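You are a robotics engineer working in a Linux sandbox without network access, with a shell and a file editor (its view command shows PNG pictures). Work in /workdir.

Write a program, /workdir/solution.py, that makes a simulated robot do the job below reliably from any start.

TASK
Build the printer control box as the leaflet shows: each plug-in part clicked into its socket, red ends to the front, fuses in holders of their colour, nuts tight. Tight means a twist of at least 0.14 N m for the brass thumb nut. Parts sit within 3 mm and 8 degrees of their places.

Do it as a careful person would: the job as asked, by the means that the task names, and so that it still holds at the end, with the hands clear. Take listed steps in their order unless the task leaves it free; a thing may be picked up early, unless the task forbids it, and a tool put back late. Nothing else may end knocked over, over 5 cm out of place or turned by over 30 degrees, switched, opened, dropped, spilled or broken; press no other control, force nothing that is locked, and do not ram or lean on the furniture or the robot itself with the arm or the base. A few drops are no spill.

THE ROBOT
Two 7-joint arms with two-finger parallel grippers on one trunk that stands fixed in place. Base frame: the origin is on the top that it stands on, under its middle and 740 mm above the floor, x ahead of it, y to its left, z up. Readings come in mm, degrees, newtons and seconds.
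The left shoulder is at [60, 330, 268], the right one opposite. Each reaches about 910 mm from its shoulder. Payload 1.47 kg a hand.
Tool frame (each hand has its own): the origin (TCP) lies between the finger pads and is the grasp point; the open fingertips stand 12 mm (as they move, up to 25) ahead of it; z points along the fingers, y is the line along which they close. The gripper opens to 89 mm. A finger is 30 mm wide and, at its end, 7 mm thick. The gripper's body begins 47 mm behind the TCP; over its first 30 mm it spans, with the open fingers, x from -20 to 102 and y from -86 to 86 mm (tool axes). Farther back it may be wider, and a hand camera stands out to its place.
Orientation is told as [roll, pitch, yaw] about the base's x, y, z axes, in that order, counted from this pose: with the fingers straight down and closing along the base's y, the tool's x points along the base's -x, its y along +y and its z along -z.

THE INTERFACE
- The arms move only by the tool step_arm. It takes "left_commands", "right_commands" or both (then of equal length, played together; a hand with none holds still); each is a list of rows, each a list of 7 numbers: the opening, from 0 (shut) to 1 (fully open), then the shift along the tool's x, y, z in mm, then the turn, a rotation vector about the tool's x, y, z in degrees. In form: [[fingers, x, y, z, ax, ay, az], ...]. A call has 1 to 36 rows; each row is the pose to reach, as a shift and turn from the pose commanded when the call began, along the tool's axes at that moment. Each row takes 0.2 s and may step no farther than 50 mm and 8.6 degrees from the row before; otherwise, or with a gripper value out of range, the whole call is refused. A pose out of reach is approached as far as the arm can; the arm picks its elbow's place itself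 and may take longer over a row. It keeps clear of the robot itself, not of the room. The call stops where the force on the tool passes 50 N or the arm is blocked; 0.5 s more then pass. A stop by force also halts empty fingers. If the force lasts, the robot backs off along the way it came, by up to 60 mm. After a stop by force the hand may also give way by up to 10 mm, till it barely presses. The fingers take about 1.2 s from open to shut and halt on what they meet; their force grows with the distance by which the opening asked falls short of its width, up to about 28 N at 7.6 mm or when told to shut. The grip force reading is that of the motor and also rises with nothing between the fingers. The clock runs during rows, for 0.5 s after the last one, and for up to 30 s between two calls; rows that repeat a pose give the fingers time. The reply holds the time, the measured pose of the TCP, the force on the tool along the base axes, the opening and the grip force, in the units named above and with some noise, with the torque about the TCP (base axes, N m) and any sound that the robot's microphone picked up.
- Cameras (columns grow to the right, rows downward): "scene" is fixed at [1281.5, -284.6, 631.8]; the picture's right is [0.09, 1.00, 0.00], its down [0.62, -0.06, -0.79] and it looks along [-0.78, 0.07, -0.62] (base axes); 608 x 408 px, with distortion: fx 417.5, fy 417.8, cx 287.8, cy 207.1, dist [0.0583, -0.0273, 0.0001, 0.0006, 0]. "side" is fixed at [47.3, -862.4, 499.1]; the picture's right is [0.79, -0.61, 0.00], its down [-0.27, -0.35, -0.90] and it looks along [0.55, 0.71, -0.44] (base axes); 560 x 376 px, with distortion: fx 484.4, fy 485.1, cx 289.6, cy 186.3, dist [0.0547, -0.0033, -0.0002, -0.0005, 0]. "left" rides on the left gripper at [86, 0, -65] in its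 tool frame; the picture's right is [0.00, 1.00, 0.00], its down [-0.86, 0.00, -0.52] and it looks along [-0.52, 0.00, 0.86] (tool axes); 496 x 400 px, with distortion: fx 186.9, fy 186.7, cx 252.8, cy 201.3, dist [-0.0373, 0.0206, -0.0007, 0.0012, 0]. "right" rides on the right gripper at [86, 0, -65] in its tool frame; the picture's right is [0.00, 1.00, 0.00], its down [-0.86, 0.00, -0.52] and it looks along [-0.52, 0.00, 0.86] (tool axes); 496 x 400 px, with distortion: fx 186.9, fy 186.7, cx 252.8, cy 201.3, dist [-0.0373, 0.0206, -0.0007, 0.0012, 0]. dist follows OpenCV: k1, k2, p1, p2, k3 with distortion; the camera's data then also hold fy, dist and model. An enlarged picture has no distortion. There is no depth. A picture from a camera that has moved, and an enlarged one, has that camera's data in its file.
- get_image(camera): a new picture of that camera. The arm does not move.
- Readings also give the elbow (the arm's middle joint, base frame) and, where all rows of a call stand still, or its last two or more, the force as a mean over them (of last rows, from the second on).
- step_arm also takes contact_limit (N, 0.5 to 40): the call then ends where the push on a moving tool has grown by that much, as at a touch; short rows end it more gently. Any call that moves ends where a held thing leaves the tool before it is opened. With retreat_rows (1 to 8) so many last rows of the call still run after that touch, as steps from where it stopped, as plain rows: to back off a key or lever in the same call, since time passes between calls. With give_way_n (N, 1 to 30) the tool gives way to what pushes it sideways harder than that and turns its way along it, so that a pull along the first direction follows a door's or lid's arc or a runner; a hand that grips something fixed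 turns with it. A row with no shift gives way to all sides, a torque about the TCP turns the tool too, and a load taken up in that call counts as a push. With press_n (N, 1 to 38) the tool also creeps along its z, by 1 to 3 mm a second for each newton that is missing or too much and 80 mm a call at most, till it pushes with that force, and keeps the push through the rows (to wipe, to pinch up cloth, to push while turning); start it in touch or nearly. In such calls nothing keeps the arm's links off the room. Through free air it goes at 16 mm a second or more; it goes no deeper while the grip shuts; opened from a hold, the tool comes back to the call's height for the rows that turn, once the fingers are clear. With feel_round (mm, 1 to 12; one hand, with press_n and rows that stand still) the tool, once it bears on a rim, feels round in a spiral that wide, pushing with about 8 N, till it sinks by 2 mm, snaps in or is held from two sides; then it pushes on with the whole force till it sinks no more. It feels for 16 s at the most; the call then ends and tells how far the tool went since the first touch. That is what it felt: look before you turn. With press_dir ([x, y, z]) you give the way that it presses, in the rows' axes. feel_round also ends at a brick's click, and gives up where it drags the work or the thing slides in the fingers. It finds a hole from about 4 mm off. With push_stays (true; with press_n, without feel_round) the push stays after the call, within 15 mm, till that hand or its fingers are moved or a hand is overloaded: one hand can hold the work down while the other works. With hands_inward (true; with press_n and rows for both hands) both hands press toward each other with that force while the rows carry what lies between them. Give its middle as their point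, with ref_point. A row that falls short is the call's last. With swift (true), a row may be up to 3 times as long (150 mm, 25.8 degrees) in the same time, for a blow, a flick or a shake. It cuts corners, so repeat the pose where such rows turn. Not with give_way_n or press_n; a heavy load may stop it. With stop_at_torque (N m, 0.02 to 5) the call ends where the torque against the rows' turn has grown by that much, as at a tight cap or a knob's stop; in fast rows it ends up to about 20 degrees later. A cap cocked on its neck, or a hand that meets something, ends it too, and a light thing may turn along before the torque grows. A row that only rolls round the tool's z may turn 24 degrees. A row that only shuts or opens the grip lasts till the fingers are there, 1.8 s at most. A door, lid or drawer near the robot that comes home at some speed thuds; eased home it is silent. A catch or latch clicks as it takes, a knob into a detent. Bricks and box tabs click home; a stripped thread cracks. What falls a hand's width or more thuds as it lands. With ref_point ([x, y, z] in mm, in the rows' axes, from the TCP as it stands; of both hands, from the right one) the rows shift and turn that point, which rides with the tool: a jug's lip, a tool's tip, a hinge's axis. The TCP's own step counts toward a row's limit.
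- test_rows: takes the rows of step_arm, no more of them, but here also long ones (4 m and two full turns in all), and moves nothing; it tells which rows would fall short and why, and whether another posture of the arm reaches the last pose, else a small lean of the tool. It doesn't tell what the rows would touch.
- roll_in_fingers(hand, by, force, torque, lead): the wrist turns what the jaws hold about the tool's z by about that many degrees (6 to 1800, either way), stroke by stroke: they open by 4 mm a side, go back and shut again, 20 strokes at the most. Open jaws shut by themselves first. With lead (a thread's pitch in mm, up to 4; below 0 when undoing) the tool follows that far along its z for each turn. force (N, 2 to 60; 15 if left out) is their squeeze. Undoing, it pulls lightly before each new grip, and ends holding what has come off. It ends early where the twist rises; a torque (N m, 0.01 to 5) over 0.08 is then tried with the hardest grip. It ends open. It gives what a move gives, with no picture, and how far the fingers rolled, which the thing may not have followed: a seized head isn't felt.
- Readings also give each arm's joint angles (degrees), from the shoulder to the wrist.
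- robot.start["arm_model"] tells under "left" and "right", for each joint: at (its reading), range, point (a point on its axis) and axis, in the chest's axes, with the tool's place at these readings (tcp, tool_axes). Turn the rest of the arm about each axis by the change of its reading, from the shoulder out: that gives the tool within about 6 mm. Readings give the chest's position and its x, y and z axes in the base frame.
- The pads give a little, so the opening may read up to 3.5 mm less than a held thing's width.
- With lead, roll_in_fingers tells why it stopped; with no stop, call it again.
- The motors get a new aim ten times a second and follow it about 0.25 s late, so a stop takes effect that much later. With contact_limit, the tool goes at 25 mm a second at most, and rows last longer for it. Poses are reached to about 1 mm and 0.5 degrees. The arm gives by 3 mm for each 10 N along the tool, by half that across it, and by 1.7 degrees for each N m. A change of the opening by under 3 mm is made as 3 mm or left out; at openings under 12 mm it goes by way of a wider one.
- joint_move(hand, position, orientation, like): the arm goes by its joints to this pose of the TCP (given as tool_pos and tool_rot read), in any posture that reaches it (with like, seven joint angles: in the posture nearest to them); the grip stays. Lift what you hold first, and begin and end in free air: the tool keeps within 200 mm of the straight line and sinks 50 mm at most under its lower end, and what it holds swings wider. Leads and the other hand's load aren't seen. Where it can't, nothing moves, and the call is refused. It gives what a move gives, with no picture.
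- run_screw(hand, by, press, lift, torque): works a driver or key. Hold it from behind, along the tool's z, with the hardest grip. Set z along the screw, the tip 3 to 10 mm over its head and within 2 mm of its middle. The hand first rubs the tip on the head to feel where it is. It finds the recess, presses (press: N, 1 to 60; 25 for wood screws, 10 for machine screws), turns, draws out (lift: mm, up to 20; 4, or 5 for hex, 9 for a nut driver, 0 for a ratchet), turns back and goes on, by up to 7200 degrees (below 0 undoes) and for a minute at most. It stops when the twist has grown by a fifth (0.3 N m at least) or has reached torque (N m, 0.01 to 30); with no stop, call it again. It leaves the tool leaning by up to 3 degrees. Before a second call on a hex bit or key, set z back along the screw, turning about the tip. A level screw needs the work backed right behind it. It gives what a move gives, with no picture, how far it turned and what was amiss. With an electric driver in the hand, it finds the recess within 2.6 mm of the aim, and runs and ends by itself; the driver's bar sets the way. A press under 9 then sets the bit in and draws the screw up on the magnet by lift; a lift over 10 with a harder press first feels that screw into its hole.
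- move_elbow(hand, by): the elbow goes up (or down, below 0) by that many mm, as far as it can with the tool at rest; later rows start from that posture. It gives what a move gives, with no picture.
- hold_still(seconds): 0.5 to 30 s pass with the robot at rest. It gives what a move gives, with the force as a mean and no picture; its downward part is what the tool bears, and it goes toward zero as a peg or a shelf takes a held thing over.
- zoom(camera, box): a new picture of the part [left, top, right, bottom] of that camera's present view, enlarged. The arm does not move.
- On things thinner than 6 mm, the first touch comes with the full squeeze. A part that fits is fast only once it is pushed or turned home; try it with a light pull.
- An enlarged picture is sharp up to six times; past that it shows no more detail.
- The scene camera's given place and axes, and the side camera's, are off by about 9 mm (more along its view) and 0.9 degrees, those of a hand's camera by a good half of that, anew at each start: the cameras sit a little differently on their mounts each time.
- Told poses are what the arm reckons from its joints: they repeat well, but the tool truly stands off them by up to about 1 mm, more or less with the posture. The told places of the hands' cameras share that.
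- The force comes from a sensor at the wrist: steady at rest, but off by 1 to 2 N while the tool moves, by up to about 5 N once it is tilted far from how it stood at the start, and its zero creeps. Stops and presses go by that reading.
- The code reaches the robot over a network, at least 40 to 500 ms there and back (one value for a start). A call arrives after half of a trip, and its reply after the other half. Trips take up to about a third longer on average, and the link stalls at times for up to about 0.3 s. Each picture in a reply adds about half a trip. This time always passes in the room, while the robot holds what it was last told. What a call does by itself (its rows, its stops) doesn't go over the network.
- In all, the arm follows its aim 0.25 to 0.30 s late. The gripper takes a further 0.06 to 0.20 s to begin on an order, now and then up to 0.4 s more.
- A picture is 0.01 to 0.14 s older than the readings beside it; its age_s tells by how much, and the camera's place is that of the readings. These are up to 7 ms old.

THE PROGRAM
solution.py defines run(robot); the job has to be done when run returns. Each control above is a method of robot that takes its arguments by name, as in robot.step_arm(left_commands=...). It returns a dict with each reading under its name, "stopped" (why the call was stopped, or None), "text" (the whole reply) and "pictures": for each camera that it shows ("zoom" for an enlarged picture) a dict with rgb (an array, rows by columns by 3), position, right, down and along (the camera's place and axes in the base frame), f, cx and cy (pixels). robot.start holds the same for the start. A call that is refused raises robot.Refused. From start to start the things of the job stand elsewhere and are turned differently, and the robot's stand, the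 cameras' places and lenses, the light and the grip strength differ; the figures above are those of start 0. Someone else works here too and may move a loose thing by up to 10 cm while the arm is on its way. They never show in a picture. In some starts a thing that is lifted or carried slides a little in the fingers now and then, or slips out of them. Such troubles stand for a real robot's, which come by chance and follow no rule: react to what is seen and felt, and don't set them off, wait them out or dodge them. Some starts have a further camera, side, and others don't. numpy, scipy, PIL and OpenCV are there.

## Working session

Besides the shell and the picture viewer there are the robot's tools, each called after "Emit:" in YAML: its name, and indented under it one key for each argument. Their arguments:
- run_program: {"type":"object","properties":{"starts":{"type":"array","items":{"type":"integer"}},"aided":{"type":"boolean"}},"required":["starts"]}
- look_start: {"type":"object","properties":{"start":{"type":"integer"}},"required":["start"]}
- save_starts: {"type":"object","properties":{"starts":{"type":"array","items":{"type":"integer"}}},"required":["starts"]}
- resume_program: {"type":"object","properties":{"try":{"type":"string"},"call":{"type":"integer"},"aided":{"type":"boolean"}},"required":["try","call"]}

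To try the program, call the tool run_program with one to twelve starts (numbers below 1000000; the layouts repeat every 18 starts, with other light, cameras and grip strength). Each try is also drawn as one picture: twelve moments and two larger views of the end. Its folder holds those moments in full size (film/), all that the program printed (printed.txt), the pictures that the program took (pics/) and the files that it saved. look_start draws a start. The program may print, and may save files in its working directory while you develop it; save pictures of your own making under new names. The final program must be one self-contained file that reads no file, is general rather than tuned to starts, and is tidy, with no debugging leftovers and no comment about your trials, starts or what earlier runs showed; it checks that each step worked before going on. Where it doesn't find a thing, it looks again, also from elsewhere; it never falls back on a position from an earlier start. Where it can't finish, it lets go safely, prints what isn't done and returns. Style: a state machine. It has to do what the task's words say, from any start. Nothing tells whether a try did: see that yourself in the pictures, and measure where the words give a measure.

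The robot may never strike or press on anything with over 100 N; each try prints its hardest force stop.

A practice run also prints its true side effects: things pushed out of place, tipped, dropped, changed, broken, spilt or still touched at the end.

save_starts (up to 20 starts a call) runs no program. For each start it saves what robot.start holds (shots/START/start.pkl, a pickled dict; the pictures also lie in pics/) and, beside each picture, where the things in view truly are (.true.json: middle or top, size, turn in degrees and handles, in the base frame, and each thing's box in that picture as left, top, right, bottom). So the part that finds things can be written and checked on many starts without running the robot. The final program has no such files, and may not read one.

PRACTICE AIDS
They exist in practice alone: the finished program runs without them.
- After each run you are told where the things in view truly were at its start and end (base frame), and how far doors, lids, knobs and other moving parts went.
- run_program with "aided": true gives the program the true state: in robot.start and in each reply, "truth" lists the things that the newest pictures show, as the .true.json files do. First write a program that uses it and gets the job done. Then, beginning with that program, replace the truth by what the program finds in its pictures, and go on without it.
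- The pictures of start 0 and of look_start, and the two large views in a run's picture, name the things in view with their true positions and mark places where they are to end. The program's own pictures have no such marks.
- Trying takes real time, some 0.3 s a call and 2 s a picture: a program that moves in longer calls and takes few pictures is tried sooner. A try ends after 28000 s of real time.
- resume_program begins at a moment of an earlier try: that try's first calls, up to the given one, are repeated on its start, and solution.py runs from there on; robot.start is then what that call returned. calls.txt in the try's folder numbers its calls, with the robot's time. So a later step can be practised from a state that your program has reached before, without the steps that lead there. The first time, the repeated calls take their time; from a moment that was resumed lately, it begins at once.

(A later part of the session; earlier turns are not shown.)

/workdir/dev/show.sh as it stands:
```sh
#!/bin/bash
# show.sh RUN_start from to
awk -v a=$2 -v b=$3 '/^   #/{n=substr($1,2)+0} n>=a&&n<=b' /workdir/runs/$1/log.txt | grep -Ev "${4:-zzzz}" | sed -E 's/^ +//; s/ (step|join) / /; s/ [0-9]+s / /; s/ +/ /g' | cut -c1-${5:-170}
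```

```bash
cd /workdir && dev/show.sh 035_start722 529 546 "pic" 130 | tail -16; for a in "721 616 690" "728 1222 1330" "730 1127 1232" "728 908 1110" "724 166 260" "724 794 900" "735 630 720"; do set -- $a; echo "## $a"; dev/show.sh 035_start$1 $2 $3 "^   #|pic|refind|study|^==" 90 | head -24; done
```

```text
inspect 0.91 (242.0 -33.6 0.5) t0 y115
plan w47 open57 30/30 c5.1 -> (192.1 132.1 0.0) t0 y-111
#535 reach/set_opening (227.1 -50.7 107.4) F(-0.4 0.2 0.1) w56.8 
#536 travel/swing_to (239.6 -28.5 61.6) F(0.1 -0.4 0.6) w56.8 
refind True 0.84 d(-0.1 -0.2 0.0)(0.0 0.1 0.1) (242.3 -33.6 0.5) t0 y115
#538 grip/approach c3.5 (240.1 -29.4 37.4) F(-0.2 -0.2 0.5) w56.8 
#539 grip/approach c3.5 (239.7 -28.8 33.0) F(0.2 -0.2 0.7) w56.8 
#540 grip/approach c3.5 (239.7 -28.9 29.8) F(0.0 -0.4 0.7) w56.8 
#541 grip/set_opening (239.7 -28.8 29.9) F(-0.1 -0.3 1.1) w46.8 
#542 grip/lift (239.9 -29.4 35.8) F(0.0 -0.3 0.5) w46.8 
#543 grip/lift (240.0 -28.7 67.8) F(0.1 -0.5 0.2) w46.8 
study_hold 0.67 d(tool)(6.0 0.1 4.3)(0.0 19.9 -0.0) w46.8
guard: the part has turned too far in the fingers
#545 put_back/rise (240.1 -28.5 87.8) F(0.0 -0.4 0.6) w46.8 
guard: the part has turned too far in the fingers
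#546 put_back/rise (240.3 -28.7 108.0) F(-0.1 -0.3 0.6) w46.8 
## 721 616 690
inspect 0.93 (77.3 4.6 21.8) t180 y-85 err(-0.0 0.2 -0.1) tt180
wifi: no grasp reaches the part
inspect 0.89 (77.4 4.2 21.8) t180 y-85 err(0.1 -0.1 -0.1) tt180
inspect 0.64 (0.9 1.0 10.1) t0 y-0 err(0.1 -0.5 -0.2) tt0
plan w12 open22 0/0 c1.1 -> (-205.0 105.0 8.0) t0 y0
inspect 0.88 (78.4 5.0 21.6) t180 y-88 err(0.3 -0.5 -0.3) tt180
inspect 1.16 (154.9 0.0 -0.1) t0 y180
plan w40 open50 0/0 c0.7 -> (149.2 -0.8 0.0) t0 y-91
inspect 0.89 (78.5 4.8 21.7) t180 y-87 err(0.3 -0.6 -0.2) tt180
mainboard: no grasp reaches the part
inspect 0.91 (78.5 5.0 21.7) t180 y-88 err(0.4 -0.4 -0.2) tt180
## 728 1222 1330
discover red(77 35)0.69
inspect 0.85 (67.6 35.6 14.7) t115 y-7 err(-0.4 0.3 0.1) tt115
red fuse: no grasp reaches the part
inspect 0.78 (67.0 36.3 15.7) t115 y173 err(-1.1 1.0 1.0) tt115
inspect 0.54 (1.2 -1.1 10.0) t0 y0 err(-0.6 0.1 0.4) tt0
plan w12 open22 0/0 c1.1 -> (-205.0 105.0 8.0) t0 y-0
inspect 0.86 (67.8 34.2 6.9) t90 y107 err(-1.2 0.3 0.5) tt90
inspect 1.09 (155.4 -0.4 -0.2) t0 y-180
plan w40 open50 5/5 c1.2 -> (149.2 -0.8 0.0) t0 y-93
inspect 0.72 (67.8 34.1 6.7) t91 y-43 err(-1.2 0.3 0.1) tt90
inspect 0.95 (112.3 107.1 11.5) t178 y166
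plan w22 open32 2/0 c1.6 -> (88.8 148.8 12.0) t180 y167
inspect 0.76 (67.7 34.0 6.9) t90 y-40 err(-1.3 0.1 0.4) tt90
mainboard: no grasp reaches the part
## 730 1127 1232
discover red(76 -16)0.81
inspect 0.83 (66.8 -18.5 22.5) t115 y0 err(0.9 0.3 1.3) tt116
red fuse: no grasp reaches the part
inspect 0.80 (66.7 -18.7 22.6) t115 y0 err(0.8 0.2 1.4) tt116
inspect 0.66 (0.4 0.8 10.2) t0 y0 err(0.6 -0.2 0.1) tt0
plan w12 open22 0/0 c1.0 -> (-205.0 105.0 8.0) t0 y-0
mainboard: the part is not where it was seen
discover yel(-160 75)0.53
inspect 0.88 (67.4 -15.0 12.7) t89 y10 err(0.8 -0.3 1.0) tt90
inspect 1.12 (78.1 -94.1 0.8) t0 y-64 err(1.1 -0.4 0.7) tt0
plan w24 open34 0/0 c1.0 -> (-67.7 142.3 0.0) t0 y-40
inspect 0.86 (67.2 -14.6 12.8) t90 y-159 err(0.6 0.1 0.9) tt90
mainboard: no grasp reaches the part
inspect 0.88 (67.3 -14.8 12.6) t90 y-102 err(0.7 -0.2 0.6) tt90
mainboard: no grasp reaches the part
## 728 908 1110
discover ter(77 -21)0.49
inspect 0.46 (78.2 -20.6 4.0) t0 y6 err(-1.1 0.1 0.1) tt0
terminal 2: no grasp reaches the part
terminal 2: the part is not where it was seen
discover ter(78 -20)0.30
inspect 0.47 (78.3 -20.8 3.9) t0 y6 err(-1.1 -0.2 0.0) tt0
terminal 2: no grasp reaches the part
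inspect 0.47 (78.2 -20.9 4.0) t0 y6 err(-1.2 -0.3 0.1) tt0
inspect 0.66 (0.0 -0.4 10.2) t0 y0 err(-1.9 -0.1 0.5) tt0
plan w12 open22 0/0 c0.9 -> (-205.0 105.0 8.0) t0 y-0
inspect 0.50 (78.1 -20.5 4.0) t0 y6 err(-1.2 0.1 0.1) tt0
plan w12 open22 5/5 c15.4 -> (-79.7 120.2 0.0) t0 y-73
mainboard: the fingers shut on nothing
discover ter(-207 71)0.65
inspect 0.59 (-206.0 104.7 8.3) t0 y0 err(-0.6 0.1 0.7) tt0
plan w12 open16 0/0 c3.5 -> mainboard
insert True calls 5 off(0.2 -0.2 0.3)
terminal 2: the part is not where it was seen
discover ter(-17 -38)0.65
terminal 2: the part is not where it was seen
GIVEUP terminal 2
inspect 1.00 (184.8 -64.9 0.4) t0 y180 err(-1.1 0.7 1.0) tt0
plan w6 open16 5/5 c7.0 -> yellow fuse
## 724 166 260
discover dri(76 -5)0.64
inspect 0.73 (74.5 -12.2 25.5) t142 y-10 err(-0.4 0.3 0.2) tt141
driver 1: no grasp reaches the part
inspect 0.65 (74.8 -12.2 24.9) t141 y-10 err(-0.2 0.4 -0.3) tt141
inspect 0.68 (0.6 0.4 10.7) t0 y0 err(0.1 -0.0 0.6) tt0
plan w12 open22 0/0 c1.0 -> (-205.0 105.0 8.0) t0 y-0
inspect 0.63 (72.2 -0.3 25.9) t179 y-1 err(0.6 -0.1 0.1) tt180
plan w21 open31 10/10 c7.1 -> (-88.8 110.8 21.7) t180 y5
inspect 0.74 (-204.9 105.9 8.5) t0 y0 err(-0.4 0.4 0.4) tt0
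plan w12 open22 0/0 c1.0 -> mainboard
insert True calls 5 off(0.7 0.2 0.5)
inspect 0.89 (-88.1 111.5 21.7) t180 y4 err(0.6 0.2 -0.1) tt180
plan w21 open31 20/66 c12.3 -> (160.4 -119.7 8.2) t94 y83
## 724 794 900
discover red(-77 12)0.71
inspect 0.73 (-86.1 12.0 6.1) t63 y14 err(-0.5 0.1 0.7) tt63
red fuse: no grasp reaches the part
inspect 0.79 (-85.9 12.1 5.7) t63 y13 err(-0.3 0.3 0.3) tt63
inspect 0.54 (0.9 1.0 10.3) t0 y-0 err(-0.5 0.6 0.1) tt0
plan w12 open22 0/0 c1.3 -> (-205.0 105.0 8.0) t0 y-0
inspect 0.80 (-85.0 11.9 6.7) t90 y137 err(-0.3 0.4 -0.3) tt90
plan w19 open27 0/0 c14.5 -> (-89.0 120.0 2.7) t90 y-67
inspect 0.56 (-205.3 105.7 8.4) t0 y0 err(0.3 0.3 0.2) tt0
mainboard: the part has been moved often and is not fitted yet
inspect 0.58 (-205.3 105.5 8.4) t0 y0 err(0.3 0.2 0.2) tt0
plan w12 open22 0/0 c1.3 -> mainboard
insert True calls 5 off(-0.2 0.2 0.4)
## 735 630 720
insert True calls 5 off(-0.3 -0.5 2.3)
inspect 0.80 (-73.1 -29.5 21.8) t180 y-176 err(0.1 0.4 0.5) tt180
wifi: no grasp reaches the part
inspect 0.66 (-73.2 -29.8 21.4) t180 y-176 err(0.0 0.2 0.1) tt180
inspect 0.54 (0.6 -0.1 10.4) t0 y-0 err(0.2 1.1 0.6) tt0
plan w12 open22 5/5 c1.2 -> (-205.0 105.0 8.0) t0 y0
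inspect 0.67 (-82.1 -29.6 24.1) t128 y180 err(0.1 0.7 0.2) tt128
plan w16 open26 2/34 c9.2 -> (-41.5 149.5 13.2) t96 y108
inspect 0.56 (-204.8 105.8 8.4) t0 y-0 err(0.1 0.1 0.7) tt0
plan w12 open22 0/0 c1.2 -> mainboard
mainboard: the arm did not get there: stopped (right hand): the held thing left the tool; 
```

```bash
cd /workdir && ls && wc -l src/*.py && cat src/l_bench.py
```

```text
dev
pics
runs
shots
solution.py
src
start0
   109 src/a_base.py
    91 src/b_kin.py
   148 src/c_shapes.py
   129 src/d_models.py
   166 src/e_vision.py
    98 src/f_colour.py
   102 src/g_boxes.py
   102 src/g_kinds.py
   170 src/h_search.py
   220 src/j_arm.py
    83 src/k_find.py
   314 src/l_bench.py
    95 src/m_eyes.py
   291 src/n_plan.py
   176 src/o_hands.py
   265 src/p_job.py
  2559 total
# ----------------------------------------------------------------------------
# The bench: what stands where
# ----------------------------------------------------------------------------
LEAFLET_WIDTH, LEAFLET_HEIGHT, LEAFLET_LEAN = 420.0, 305.0, 28.0
SEARCH_AREA = np.array([(-510.0, -192.0), (510.0, 300.0)])  # from the box's middle
DECKS = {"mainboard": 5, "lid": 33}  # the heights at which a part comes to lie that falls onto these
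FOUND = 0.42  # the score from which a part counts as seen


def robot_boxes(shoulders):
    solids = [block("", 104, 104, (-30, 60)), block("", (-30, 85), 56, (-30, 120)), block("", 40, 40, (0, 700))]
    for x, y, _ in shoulders:
        solids.append(block("", (x - 80, x + 82), (y - 62, y + 62), (-30, 0)))
    slab = Boxes.around([block("", 100, 26, (0, 330)), block("", 126, 33, (0, 14))])
    columns = [slab.at(pose((x, y, 0), turn(EZ, yaw))) for x, y, _ in shoulders for yaw in range(0, 180, 30)]
    return Boxes.join([Boxes.around(solids)] + columns)


@dataclass(frozen=True)
class Joint:
    """How a part goes into its seat; the heights are those of the part over the seat."""

    fit: str  # loose, snug (pushed home), snap (pushed until it clicks) or thread
    mouth: float  # where it meets the rim
    inside: float  # below this it has found the opening
    most_lean: float = 10.0  # of the tool

    @property
    def forces(self):
        """The pushes that it may take to go home; the grip can pass on the first two."""
        return {"snap": (16, 23, 31, 41), "snug": (16, 23, 31)}.get(self.fit, ())


PLUG = Joint("snap", 6.0, 3.6)
BLADES = Joint("snap", 6.5, 4.2)
HOLDER = Joint("loose", 5.5, 3.0, 60)


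@dataclass(eq=False)
class Place:
    """Where a part belongs: a pose on its host."""

    step: int  # of the leaflet
    name: str
    kind: Kind
    host: object  # the box, or the place of the part that carries this one
    offset: tuple
    joint: Joint
    part: Thing = None

    @property
    def carrier(self):
        return self.host.part if isinstance(self.host, Place) else self.host

    @property
    def pose(self):
        return self.carrier.pose @ pose(self.offset)

    def seat_for(self, thing):
        """Of the poses that a part may have here, the one nearest to its own."""
        return min((thing.kind.turned(self.pose, axes) for axes in thing.kind.symmetries),
                   key=partial(angle_between, thing.pose))

    def has(self, thing, height):
        """Whether a part stands straight in this place, at most so far above its seat."""
        seat = self.seat_for(thing)
        offset = thing.middle - apply(seat, thing.kind.shape.middle)
        rises = thing.corners[:, 2] - apply(seat, thing.kind.shape.hull)[:, 2]
        straight = angle_between(seat, thing.pose) < 9 and np.ptp(rises) < min(height + 1.2, 4.2)
        return straight and np.hypot(*offset[:2]) < 2.5 and -3 < offset[2] < height


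def leaflet_places(box):
    """All places, in the leaflet's order."""
    def each(step, name, host, spots, z, joint):
        return [Place(step, name + f" {k + 1}" * (len(spots) > 1), KINDS[name], host, (*spot, z), joint)
                for k, spot in enumerate(spots)]

    def plugs(step, *names, joint=PLUG):
        return [place for name in names for place in each(step, name, board, SOCKETS[name], PCB_TOP, joint)]

    board, = each(2, "mainboard", box, [(0, 0)], 10, Joint("loose", 6, 2, 25))
    lid, = each(8, "lid", box, [(0, 0)], 16, Joint("loose", 30, 2.5, 60))
    return [board,
            *plugs(3, "driver"),
            *plugs(4, "relay", "wifi"),
            *plugs(5, "terminal"),
            *plugs(6, "yellow fuse", "red fuse", joint=BLADES),
            *each(7, "grommet", box, NOTCHES, 24, Joint("snug", 22, 12)),
            lid,
            *each(9, "nut", box, STUDS, 48.6, Joint("thread", 12, 8, 1)),
            *each(10, "fan", lid, [(0, 0)], 33, Joint("snap", 10, 6)),
            *each(11, "guard", lid, [(0, 0)], 46.5, Joint("snap", 6.5, 4))]


class Bench:
    """The fixed things, and the parts that have been found."""

    def __init__(self, kit, shoulders):
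        self.kit, self.to_kit = kit, inverse(kit)
        self.ground = None
        self.things = []
        self.box = Thing(BOX, kit)
        self.places = leaflet_places(self.box)
        self.mistaken = []  # finds that a close look did not bear out
        self.handled = set()  # the kinds of which a part has been in the hand
        self.mishaps = []  # poses of the tool at which taking a part, or setting one down, has gone wrong
        board, table = block("", *BOARD.T, (-100, 0)), block("", 2400, 2400, (-300, -BOARD_THICKNESS))
        self.floor = Boxes.around([board, table]).at(kit)
        on_board = Boxes.around(box_walls() + box_bosses() + fuse_holders() + [MAINBOARD_STAND]).at(kit)
        self.fixtures = Boxes.join([on_board, robot_boxes(shoulders)])
        self.beyond = Boxes.around([block("", 1600, (SEARCH_AREA[1, 1], 900), (-50, 70))]).at(kit)
        self.leaflet = self.leaflet_boxes(0, BOARD[1, 1], 0, 740)
        self.unexplored = Boxes.around([block("", *SEARCH_AREA.T, (0, 55))]).at(kit)

    def leaflet_boxes(self, x, y, yaw, width=LEAFLET_WIDTH):
        foot = self.kit @ pose((x, y, -BOARD_THICKNESS), turn(EZ, yaw) @ turn(EX, -LEAFLET_LEAN))
        return Boxes.around([block("", width + 16, (-1, 200), (0, LEAFLET_HEIGHT))]).at(foot)

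    def standing(self, without=()):
        """All that rises above the table and the kit board."""
        parts = [thing.boxes for thing in self.things if thing not in without]
        return Boxes.join([self.fixtures, self.leaflet] + parts)

    def obstacles(self, without=()):
        unknown = [] if self.things else [self.unexplored]
        return Boxes.join([self.floor, self.beyond, self.standing(without)] + unknown)

    def of_kind(self, kind):
        return [thing for thing in self.things if thing.kind is kind]

    def lacking(self, kind):
        return kind.count - len(self.of_kind(kind))

    def loose(self):
        return [thing for thing in self.things if all(place.part is not thing for place in self.places)]

    def is_over_box(self, point, size=(190, 120)):
        return np.all(2 * np.abs(apply(self.to_kit, point)[:2]) < size)

    def is_trapped(self, thing):
        """Whether a part has fallen between the fitted mainboard and a wall of the open box."""
        fitted = [place.name for place in self.places if place.part and place.name in DECKS]
        return fitted == ["mainboard"] and self.is_over_box(thing.middle) > self.is_over_box(thing.middle, (130, 88))

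    def update_plugs(self):
        """The parts that are plugged into the mainboard are wherever that is."""
        for board, place in itertools.product(self.of_kind(KINDS["mainboard"]), self.places):
            if place.part and place.kind.name in SOCKETS:
                place.part.pose = board.pose @ pose(place.offset)

    def free_holders(self):
        holders = [Place(0, "spare holder", None, Thing(HOLDERS, self.kit), (*at, 0), HOLDER) for at in FUSE_HOLDERS]
        return [place for place in holders
                if all(np.linalg.norm(thing.middle - apply(place.pose, 10 * EZ)) > 9 for thing in self.things)]

    def screen(self, views, without=()):
        screens = [self.standing(without), self.leaflet.grown(8), self.floor.grown(-3).only([0])]
        for view in views:
            view.screens = Boxes.join([view.hand] + screens)

    def may_lean(self, kind):
        """Whether this is a large part that may have fallen onto anything."""
        return kind in self.handled and not kind.tumbles

    def floors(self, kind, point, leeway):
        """The levels on which a part near a point may rest."""
        top, inset, reach = self.kit[2, 3], self.ground.inset(point), leeway + kind.shape.radius
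        if self.may_lean(kind):
            return list(np.arange(self.ground.level(point), top + 50, 8.0))
        if self.is_over_box(point) or (kind.tumbles and point[2] > top + 22):
            depths = np.arange(0, min(kind.shape.radius, 30) + 6, 4.0)
            return list(np.unique(np.maximum(point[2] - depths, top + 2)))
        if kind.name == "mainboard":
            return list(top + MAINBOARD_HOME[2] - np.arange(0, 9 if inset > 0 else 21, 4.0))
        if abs(inset) > reach:
            return [top if inset > 0 else top - BOARD_THICKNESS]
        return list(top - np.arange(0, 13, 4.0))

    def at_rest(self, kind, T):
        """The pose of rest on the kit board to which T comes close, if there is one; else T."""
        settling = swing(kind.settled(T[2, :3]), T[2, :3])
        flat = kind.turned(T, settling)
        sink = apply(flat, kind.shape.hull)[:, 2].min() - self.kit[2, 3]
        return shifted(flat, -sink * EZ) if angle_between(settling, np.eye(3)) < 5 and abs(sink) < 2 else T

    def find_leaflet(self, views):
        """Its foot is where the dark table ends behind the kit board, along a line of its width."""
        points = grid(np.arange(-520, 520, 2.0), np.arange(150, 420, 2.0), -BOARD_THICKNESS)
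        flat, near = apply(self.kit, points), points[..., 1] < BOARD[1, 1] + 45
        total, count = np.zeros(points.shape[:2]), np.zeros(points.shape[:2])
        for view in views:
            view.screens = Boxes.join([view.hand] + [thing.boxes.grown(3) for thing in self.of_kind(KINDS["lid"])])
            pixels = view.project(flat)
            seen = view.shows(pixels, 3) & (self.ground.inset(view.on_level(pixels, self.kit[2, 3])) < -2)
            if seen.sum() > 500:
                seen[seen] = view.sees(flat[seen])
            if np.sum(seen & near) > 500:
                tone = sample(view.smooth, pixels)[..., 0] + 1
                total += seen * (2 * ramp(tone / np.percentile(tone[seen & near], 40), 1.15, 1.5) - 1)
                count += seen
        paper = (total / np.maximum(count, 1)).astype(np.float32)
        along = np.linspace(-0.49, 0.49, 30) * LEAFLET_WIDTH
        ends = np.array([-0.5, 0.5]) * LEAFLET_WIDTH
        probes = [(lattice(along, (3, 6)), 1), (lattice(along, (-3, -10, -20)), -1),
                  (lattice(ends * 0.985, range(4, 40, 6)), 0.2), (lattice(ends * 1.03, range(-10, 10, 6)), -0.2)]
        lines = lattice(np.arange(-200, 201, 8.0), np.arange(BOARD[1, 1], 350, 2.0), np.arange(-25, 25.1, 1.0))
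        lines = lines[lines[:, 1] - LEAFLET_WIDTH / 2 * np.abs(np.sin(np.radians(lines[:, 2]))) > BOARD[1, 1]]

        def fit(lines):
            middles = lines[:, :1] + 1j * lines[:, 1:2] - complex(*points[0, 0, :2])
            ways = np.exp(1j * np.radians(lines[:, 2:]))
            cells = [((middles + ways * (offsets @ (1, 1j))) / 2, weight) for offsets, weight in probes]
            return sum(weight * ndimage.map_coordinates(paper, [at.imag, at.real], order=0).mean(1)
                       for at, weight in cells)

        scores = np.concatenate([fit(some) for some in np.array_split(lines, 50)])
        if scores.max() > 0.8:
            self.leaflet = self.leaflet_boxes(*lines[np.argmax(scores)])

    def chart(self, views, marks):
        """A grid over the search area, and how much of each mark the views show at its points."""
        points = apply(self.kit, grid(*(np.arange(*span, 3.0) for span in SEARCH_AREA.T)))
        points[..., 2] = self.ground.level(points) + 9
        self.screen(views)
        total, count = np.zeros((2, len(marks), *points.shape[:2]))
        for view in views:
            seen = view.shows(view.project(points), 3)
            seen[seen] = view.sees(points[seen])
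            bare = seen.copy()
            if "black" in marks:
                behind = view.on_level(view.project(points[seen]), points[seen][:, 2:] - 11)
                bare[seen] = view.sees(behind) & (apply(self.to_kit, behind)[:, 1] > SEARCH_AREA[0, 1])
            for window in ndimage.find_objects(seen.astype(int)):
                shares = np.maximum(self.ground.evidence(view, points[window], marks), 0)
                if "black" in marks:
                    black = marks.index("black")
                    shares[black] = np.maximum(shares[black], self.ground.roughness(view, points[window]))
                weights = np.array([bare if mark == "black" else seen for mark in marks])
                total[(..., *window)] += shares * weights[(..., *window)]
                count += weights
        total *= ramp(self.ground.inset(points), -170, -20)
        return points, dict(zip(marks, total / np.maximum(count, min(2, len(views)))))

    def best_views(self, views, point, radius, count=4):
        """The sharpest views of a point, each from another side."""
        rim = point + radius * np.array([EX, -EX, EY, -EY, 0 * EZ])
        worth = np.array([view.sees(rim).mean() ** 3 * view.f / np.linalg.norm(view.eye - point) for view in views])
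        chosen = []
        while len(chosen) < count and worth.max() > 0.1:
            chosen.append(views[np.argmax(worth)])
            worth *= [ramp(np.linalg.norm(view.eye - chosen[-1].eye), 10, 100) for view in views]
        return chosen

    def hunches(self, points, chart, kind, count):
        """Points and leeways at which to try for a part: where its mark shows most, then all over the large parts."""
        radius = kind.shape.radius
        rise, leeway = (26, 52) if self.may_lean(kind) else (0 if kind.tumbles else radius / 6, 4 + radius / 3)
        chart = cv2.GaussianBlur(chart, (0, 0), radius / 8) - cv2.GaussianBlur(chart, (0, 0), radius / 3)
        for _ in range(count):
            peak = np.unravel_index(np.argmax(chart), chart.shape)
            if chart[peak] > 0.02:
                yield points[peak] + rise * EZ, leeway
            chart[np.linalg.norm(points - points[peak], axis=2) < 1.1 * radius] = 0
        for name, height in DECKS.items() if kind.tumbles and kind in self.handled else ():
            spots = lattice(np.linspace(-70, 70, 6), np.linspace(-39, 39, 4), (height + 9,))
            for deck, spot in itertools.product(self.of_kind(KINDS[name]), spots):
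                yield apply(deck.pose, spot), 18

    def candidates(self, views, points, chart, kinds):
        """The best pose of any of these kinds for each hunch, until enough of them fit well."""
        radius = max(kind.shape.radius for kind in kinds)
        lacking, found = sum(map(self.lacking, kinds)), []
        for centre, leeway in self.hunches(points, chart, kinds[0], lacking + 7):
            chosen = self.best_views(views, centre, 0.7 * radius)
            if chosen and sum(thing.score > FOUND + 0.2 for thing in found) < lacking:
                rivals = []
                for kind in kinds:
                    floors = self.floors(kind, centre, leeway)
                    rivals.append(Thing(kind, *search_pose(kind, chosen, self.ground, centre, leeway, floors, 3, ())))
                best = max(rivals, key=lambda thing: thing.score)
                best.score -= self.doubt(best)
                twins = [thing for thing in found if np.linalg.norm(thing.middle - best.middle) < 0.7 * radius]
                if all(twin.score < best.score for twin in twins):
                    found = [thing for thing in found if thing not in twins] + [best]
        return found

    def doubt(self, thing):
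        """What speaks against a find: that it was a mistake before, or that it runs through other parts."""
        mistakes = sum(old.kind is thing.kind and np.linalg.norm(old.middle - thing.middle) < 12
                       for old in self.mistaken)
        pierced = [other for other in self.things if thing.boxes.clearance(other.boxes, enough=1.0)[0] < -3]
        return 0.1 * mistakes + sum(1 if other.kind is thing.kind else 0.27 for other in pierced)

    def discover(self, views):
        """Adds the parts that the views show and that are still unaccounted for, the large ones first."""
        for smallest, largest in ((50, 200), (0, 50)):
            kinds = [kind for kind in KINDS.values() if self.lacking(kind) and smallest < kind.shape.radius < largest]
            if kinds:
                points, charts = self.chart(views, sorted({kind.mark for kind in kinds}))
            for (mark, _), group in itertools.groupby(kinds, key=lambda kind: (kind.mark, kind.shape.radius > 22)):
                finds = self.candidates(views, points, charts[mark], list(group))
                for thing in sorted(finds, key=lambda thing: -thing.score):
                    if thing.score > FOUND - 0.12 and self.lacking(thing.kind):
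                        self.things.append(thing)
                        near = np.linalg.norm(points - thing.middle, axis=2) < thing.kind.shape.radius + 20
                        near[near] = thing.boxes.distances(points[near]).min(1) < 4 + thing.kind.shape.radius / 10
                        for chart in charts.values():
                            chart[near] = 0
                self.screen(views)
            if smallest and kinds:
                self.find_leaflet(views)
```

```bash
cd /workdir && cat src/g_kinds.py && cat dev/stress.py
```

```text
# ----------------------------------------------------------------------------
# Kinds of parts
# ----------------------------------------------------------------------------
@dataclass(eq=False)
class Handle:
    """A block of a part that the fingers can shut on, along one of the part's axes."""

    axis: int
    low: np.ndarray
    high: np.ndarray
    cost: float

    @property
    def width(self):
        return (self.high - self.low)[self.axis]


def handles(axes, xs, ys, zs, cost=0.0):
    corners = block("", xs, ys, zs).corners
    return [Handle("xyz".index(axis), corners.min(0), corners.max(0), cost) for axis in axes]


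class Kind:
    """A kind of part: its shape, the colour that marks it out, its handles and the ways it can lie."""

    def __init__(self, name, count, solids, mark, grips,
                 symmetry=1, tumbles=True, bulk=None, reversible=False, sides="xy"):
        self.name, self.count, self.mark, self.handles, self.tumbles = name, count, mark, grips, tumbles
        self.shape = Shape(solids, 1.0 if tumbles else 2.5)
        self.boxes = Boxes.around(bulk or solids)
        self.symmetries = np.array([turn(EZ, 360 * k / symmetry) for k in range(symmetry)])
        self.spins = self.symmetries[:max(symmetry // 2, 1)]
        self.tops = [EZ, -EZ][:1 + reversible]
        if reversible:
            self.symmetries = np.vstack([self.symmetries, self.symmetries @ turn(EX, 180)])
        self.sides = [self.settled(sign * np.eye(3)["xy".index(axis)]) for axis in sides * tumbles for sign in SIGNS]

    def settled(self, up):
        """The direction in the part that points up once it has been laid down with about this one up."""
        planes = face_planes(self.shape.hull)
        depths = -planes @ (*self.shape.middle, 1) / np.maximum(-planes[:, :3] @ up, 1e-6)
        return -planes[depths.argmin(), :3]

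    def turned(self, T, axes):
        """The pose T, turned about the part's middle by a turn given in the part's frame."""
        return T @ pose(self.shape.middle - axes @ self.shape.middle, axes)

    @cached_property
    def aspects(self):
        return Aspects(self.shape, 48 if self.tumbles else 128)


KINDS = {kind.name: kind for kind in (
    Kind("mainboard", 1, mainboard_solids(), "green", handles("y", 36, (-9, 3), (2, 21.6)), tumbles=False),
    Kind("lid", 1, lid_solids(), "grey", handles("xy", 46.8, 46.8, (33, 43)), symmetry=2, tumbles=False,
         bulk=[block("", 180, 110, (30, 33)), block("", 173, 110, (0, 30)), block("", 46.8, 46.8, (33, 43))]),
    Kind("guard", 1, guard_solids(), "yellow", handles("x", 47, 47, (0, 9)), symmetry=4,
         bulk=[block("", 47, 47, (0, 9))]),
    Kind("fan", 1, fan_solids(), "black", handles("x", 40, 40, (0, 20)) + handles("z", 40, 40, (0, 20), 3), symmetry=4),
    Kind("nut", 2, nut_solids(), "brass", handles("x", 21.6, 8, (0, 12)) + handles("z", 15, 15, (0, 12), 3),
         symmetry=24, bulk=[block("", 21.6, 21.6, (0, 12))], reversible=True, sides=""),
    Kind("driver", 5, driver_solids(), "blue",
         handles("xy", 13, 12.9, (9, 21.7)) + handles("xy", 15, (-10.9, 10.3), (7, 8.6), 1)
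         + handles("z", 13, 12.9, (0, 21.7), 1) + handles("x", 13, 18, (0.5, 7), 3), sides="x"),
    Kind("relay", 1, relay_solids(), "blue",
         handles("xy", 19, 15, (7, 22)) + handles("z", 16, 12, (0, 22), 1), symmetry=2),
    Kind("terminal", 3, terminal_solids(), "green", handles("xy", 15, 12, (7, 21)) + handles("z", 13, 9, (0, 21), 1)),
    *(Kind(f"{colour} fuse", 1, fuse_solids(colour), colour,
           handles("xy", 5.5, 19, (7, 20)) + handles("z", 3.6, 14.5, (0, 20), 2), symmetry=2)
      for colour in ("red", "yellow")),
    Kind("wifi", 1, wifi_solids(), "purple",
         handles("xy", (-4.5, 11.5), 13, (8.6, 17.5)) + handles("xy", 24.8, 15.9, (7, 8.6), 2)
         + handles("z", (-4.5, 9), 11, (0, 17.5), 1) + handles("x", 18, 11, (0.5, 7), 3), sides="y"),
    Kind("grommet", 2, grommet_solids(), "black",
         handles("xy", 12, 23.6, (0, 21.7)) + handles("z", 12, 23.6, (0, 21.7), 1), symmetry=2,
         bulk=[block("", 12, 23.6, (0, 21.7))]))}
BOX = Kind("box", 1, box_walls(), "orange", [], tumbles=False)
HOLDERS = Kind("fuse holders", 1, fuse_holders(), "black", [])


@dataclass(eq=False)
class Thing:
    """One part, where it was last seen."""

    kind: Kind
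    pose: np.ndarray
    score: float = 1.0
    staged: bool = False  # whether the hand has set it down

    @property
    def middle(self):
        return apply(self.pose, self.kind.shape.middle)

    @property
    def boxes(self):
        return self.kind.boxes.at(self.pose)

    @property
    def corners(self):
        return apply(self.pose, self.kind.shape.hull)


# usage: stress.py SEED layout=MODE ...  (L: large parts fall near the box, S: plug parts fall into the box or on the lid, G: gap only)
import sys,pickle,glob; sys.path.insert(0,'/workdir/dev'); import build
plan={}
for a in sys.argv[2:]:
    l,mode=a.split('='); K=pickle.load(open(f'/workdir/dev/benches/{l}.pkl','rb'))['K']; plan[(float(K[0,3]),float(K[1,3]))]=(mode,int(l)+100*int(sys.argv[1]))
open('/tmp/stress.py','w').write(f'_plan={plan!r}\n'+'''
_S={}; _given=[]
def _setup(job):
    mode,seed=_plan[min(_plan,key=lambda k:np.linalg.norm(job.bench.kit[:2,3]-k))]; rng=np.random.default_rng(seed)
    if mode=='L':
        keep=('mainboard','lid','fan','guard'); drops={'mainboard':['path']*3,'lid':['path']*3,'fan':['path'],'guard':['path']}
    else:
        names=['driver 1','driver 5','relay','wifi','terminal 1','terminal 2','yellow fuse','red fuse','grommet 1']; keep=['mainboard']+names
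        kinds=list(rng.permutation(['gap','gap','lid']+['box']*6 if mode=='S' else ['gap']*5+['no']*4)); drops={n:[k]*(k!='no') for n,k in zip(names,kinds)}
    job.bench.places=[p for p in job.bench.places if p.name in keep]; _S.update(rng=rng,drops=drops); print('MODE',mode)
_choose=Job.choose
def choose(self):
    if not _S: _setup(self)
    return _choose(self)
Job.choose=choose
_loose=Bench.loose
Bench.loose=lambda s:[t for t in _loose(s) if t not in _given]
_recover=Job.recover
def recover(self,e):
    if self.place and self.setbacks[self.place]>=6+3*(not self.place.kind.tumbles) and not self.hands.held:
        print('GIVEUP',self.place.name)
        if not self.place.kind.tumbles: return self.finish
        _given.append(self.thing); self.bench.places.remove(self.place); self.hands.rise(); return self.choose
    return _recover(self,e)
Job.recover=recover
_carry=Hands.carry
def carry(self,move,height):
    job=_J[0]; B=self.bench; rng=_S['rng']
    if move.place is job.place and _S['drops'].get(job.place.name):
        how=_S['drops'][job.place.name].pop(); kind=self.held.kind; T=move.target.copy()
        if how=='path':
            d=distance(move.start,T); f=min(rng.uniform(15,150 if not kind.tumbles else 100)/d,.9); T=between(T,move.start,f)
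            T=kind.turned(T,turn(EZ,rng.uniform(-25,25)))
        else:
            p=apply(B.kit,(rng.choice((-78,78)),rng.uniform(-25,25),0)) if how=='gap' else apply(B.kit,(rng.uniform(-70,70),rng.uniform(-45,45),0)) if how=='box' else apply(B.of_kind(KINDS['lid'])[0].pose,(rng.choice((-55,55)),rng.uniform(-20,20),0))
            T[:2,3]=p[:2]
        goal=T@self.grasp; obs=B.obstacles([self.held])
        while self.arm.bulk().at(goal).clearance(obs)[0]<12: goal=shifted(goal,5*EZ)
        if how=='box': goal[2,3]=max(goal[2,3],B.kit[2,3]+rng.uniform(70,100))
        try: self.arm.travel(goal,obs,move.postures[1])
        except Setback as e:
            if 'reach' not in str(e): raise
        else:
            print('DROP',job.place.name,how,_P(goal@inverse(self.grasp)))
            self.arm.set_opening(self.arm.width+14); self.arm.set_opening(0); _S['fell']=kind
            if not self.holds(): raise Lost('dropped')
            self.study_hold()
    _carry(self,move,height)
Hands.carry=carry
_disc=Bench.discover
def discover(self,views):
    n=len(self.things); _disc(self,views)
    for t in self.things[n:]:
        if _S.get('fell') is t.kind: _S['first']=t
Bench.discover=discover
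_choose2=Job.choose
def choose(self):
    r=_choose2(self); t=_S.get('first')
    if self.thing and t in self.bench.loose() and t.kind is self.thing.kind: self.thing=t
    return r
Job.choose=choose
''')
build.build('z','/workdir/solution.py',['/workdir/dev/trace.py','/tmp/stress.py'])
```

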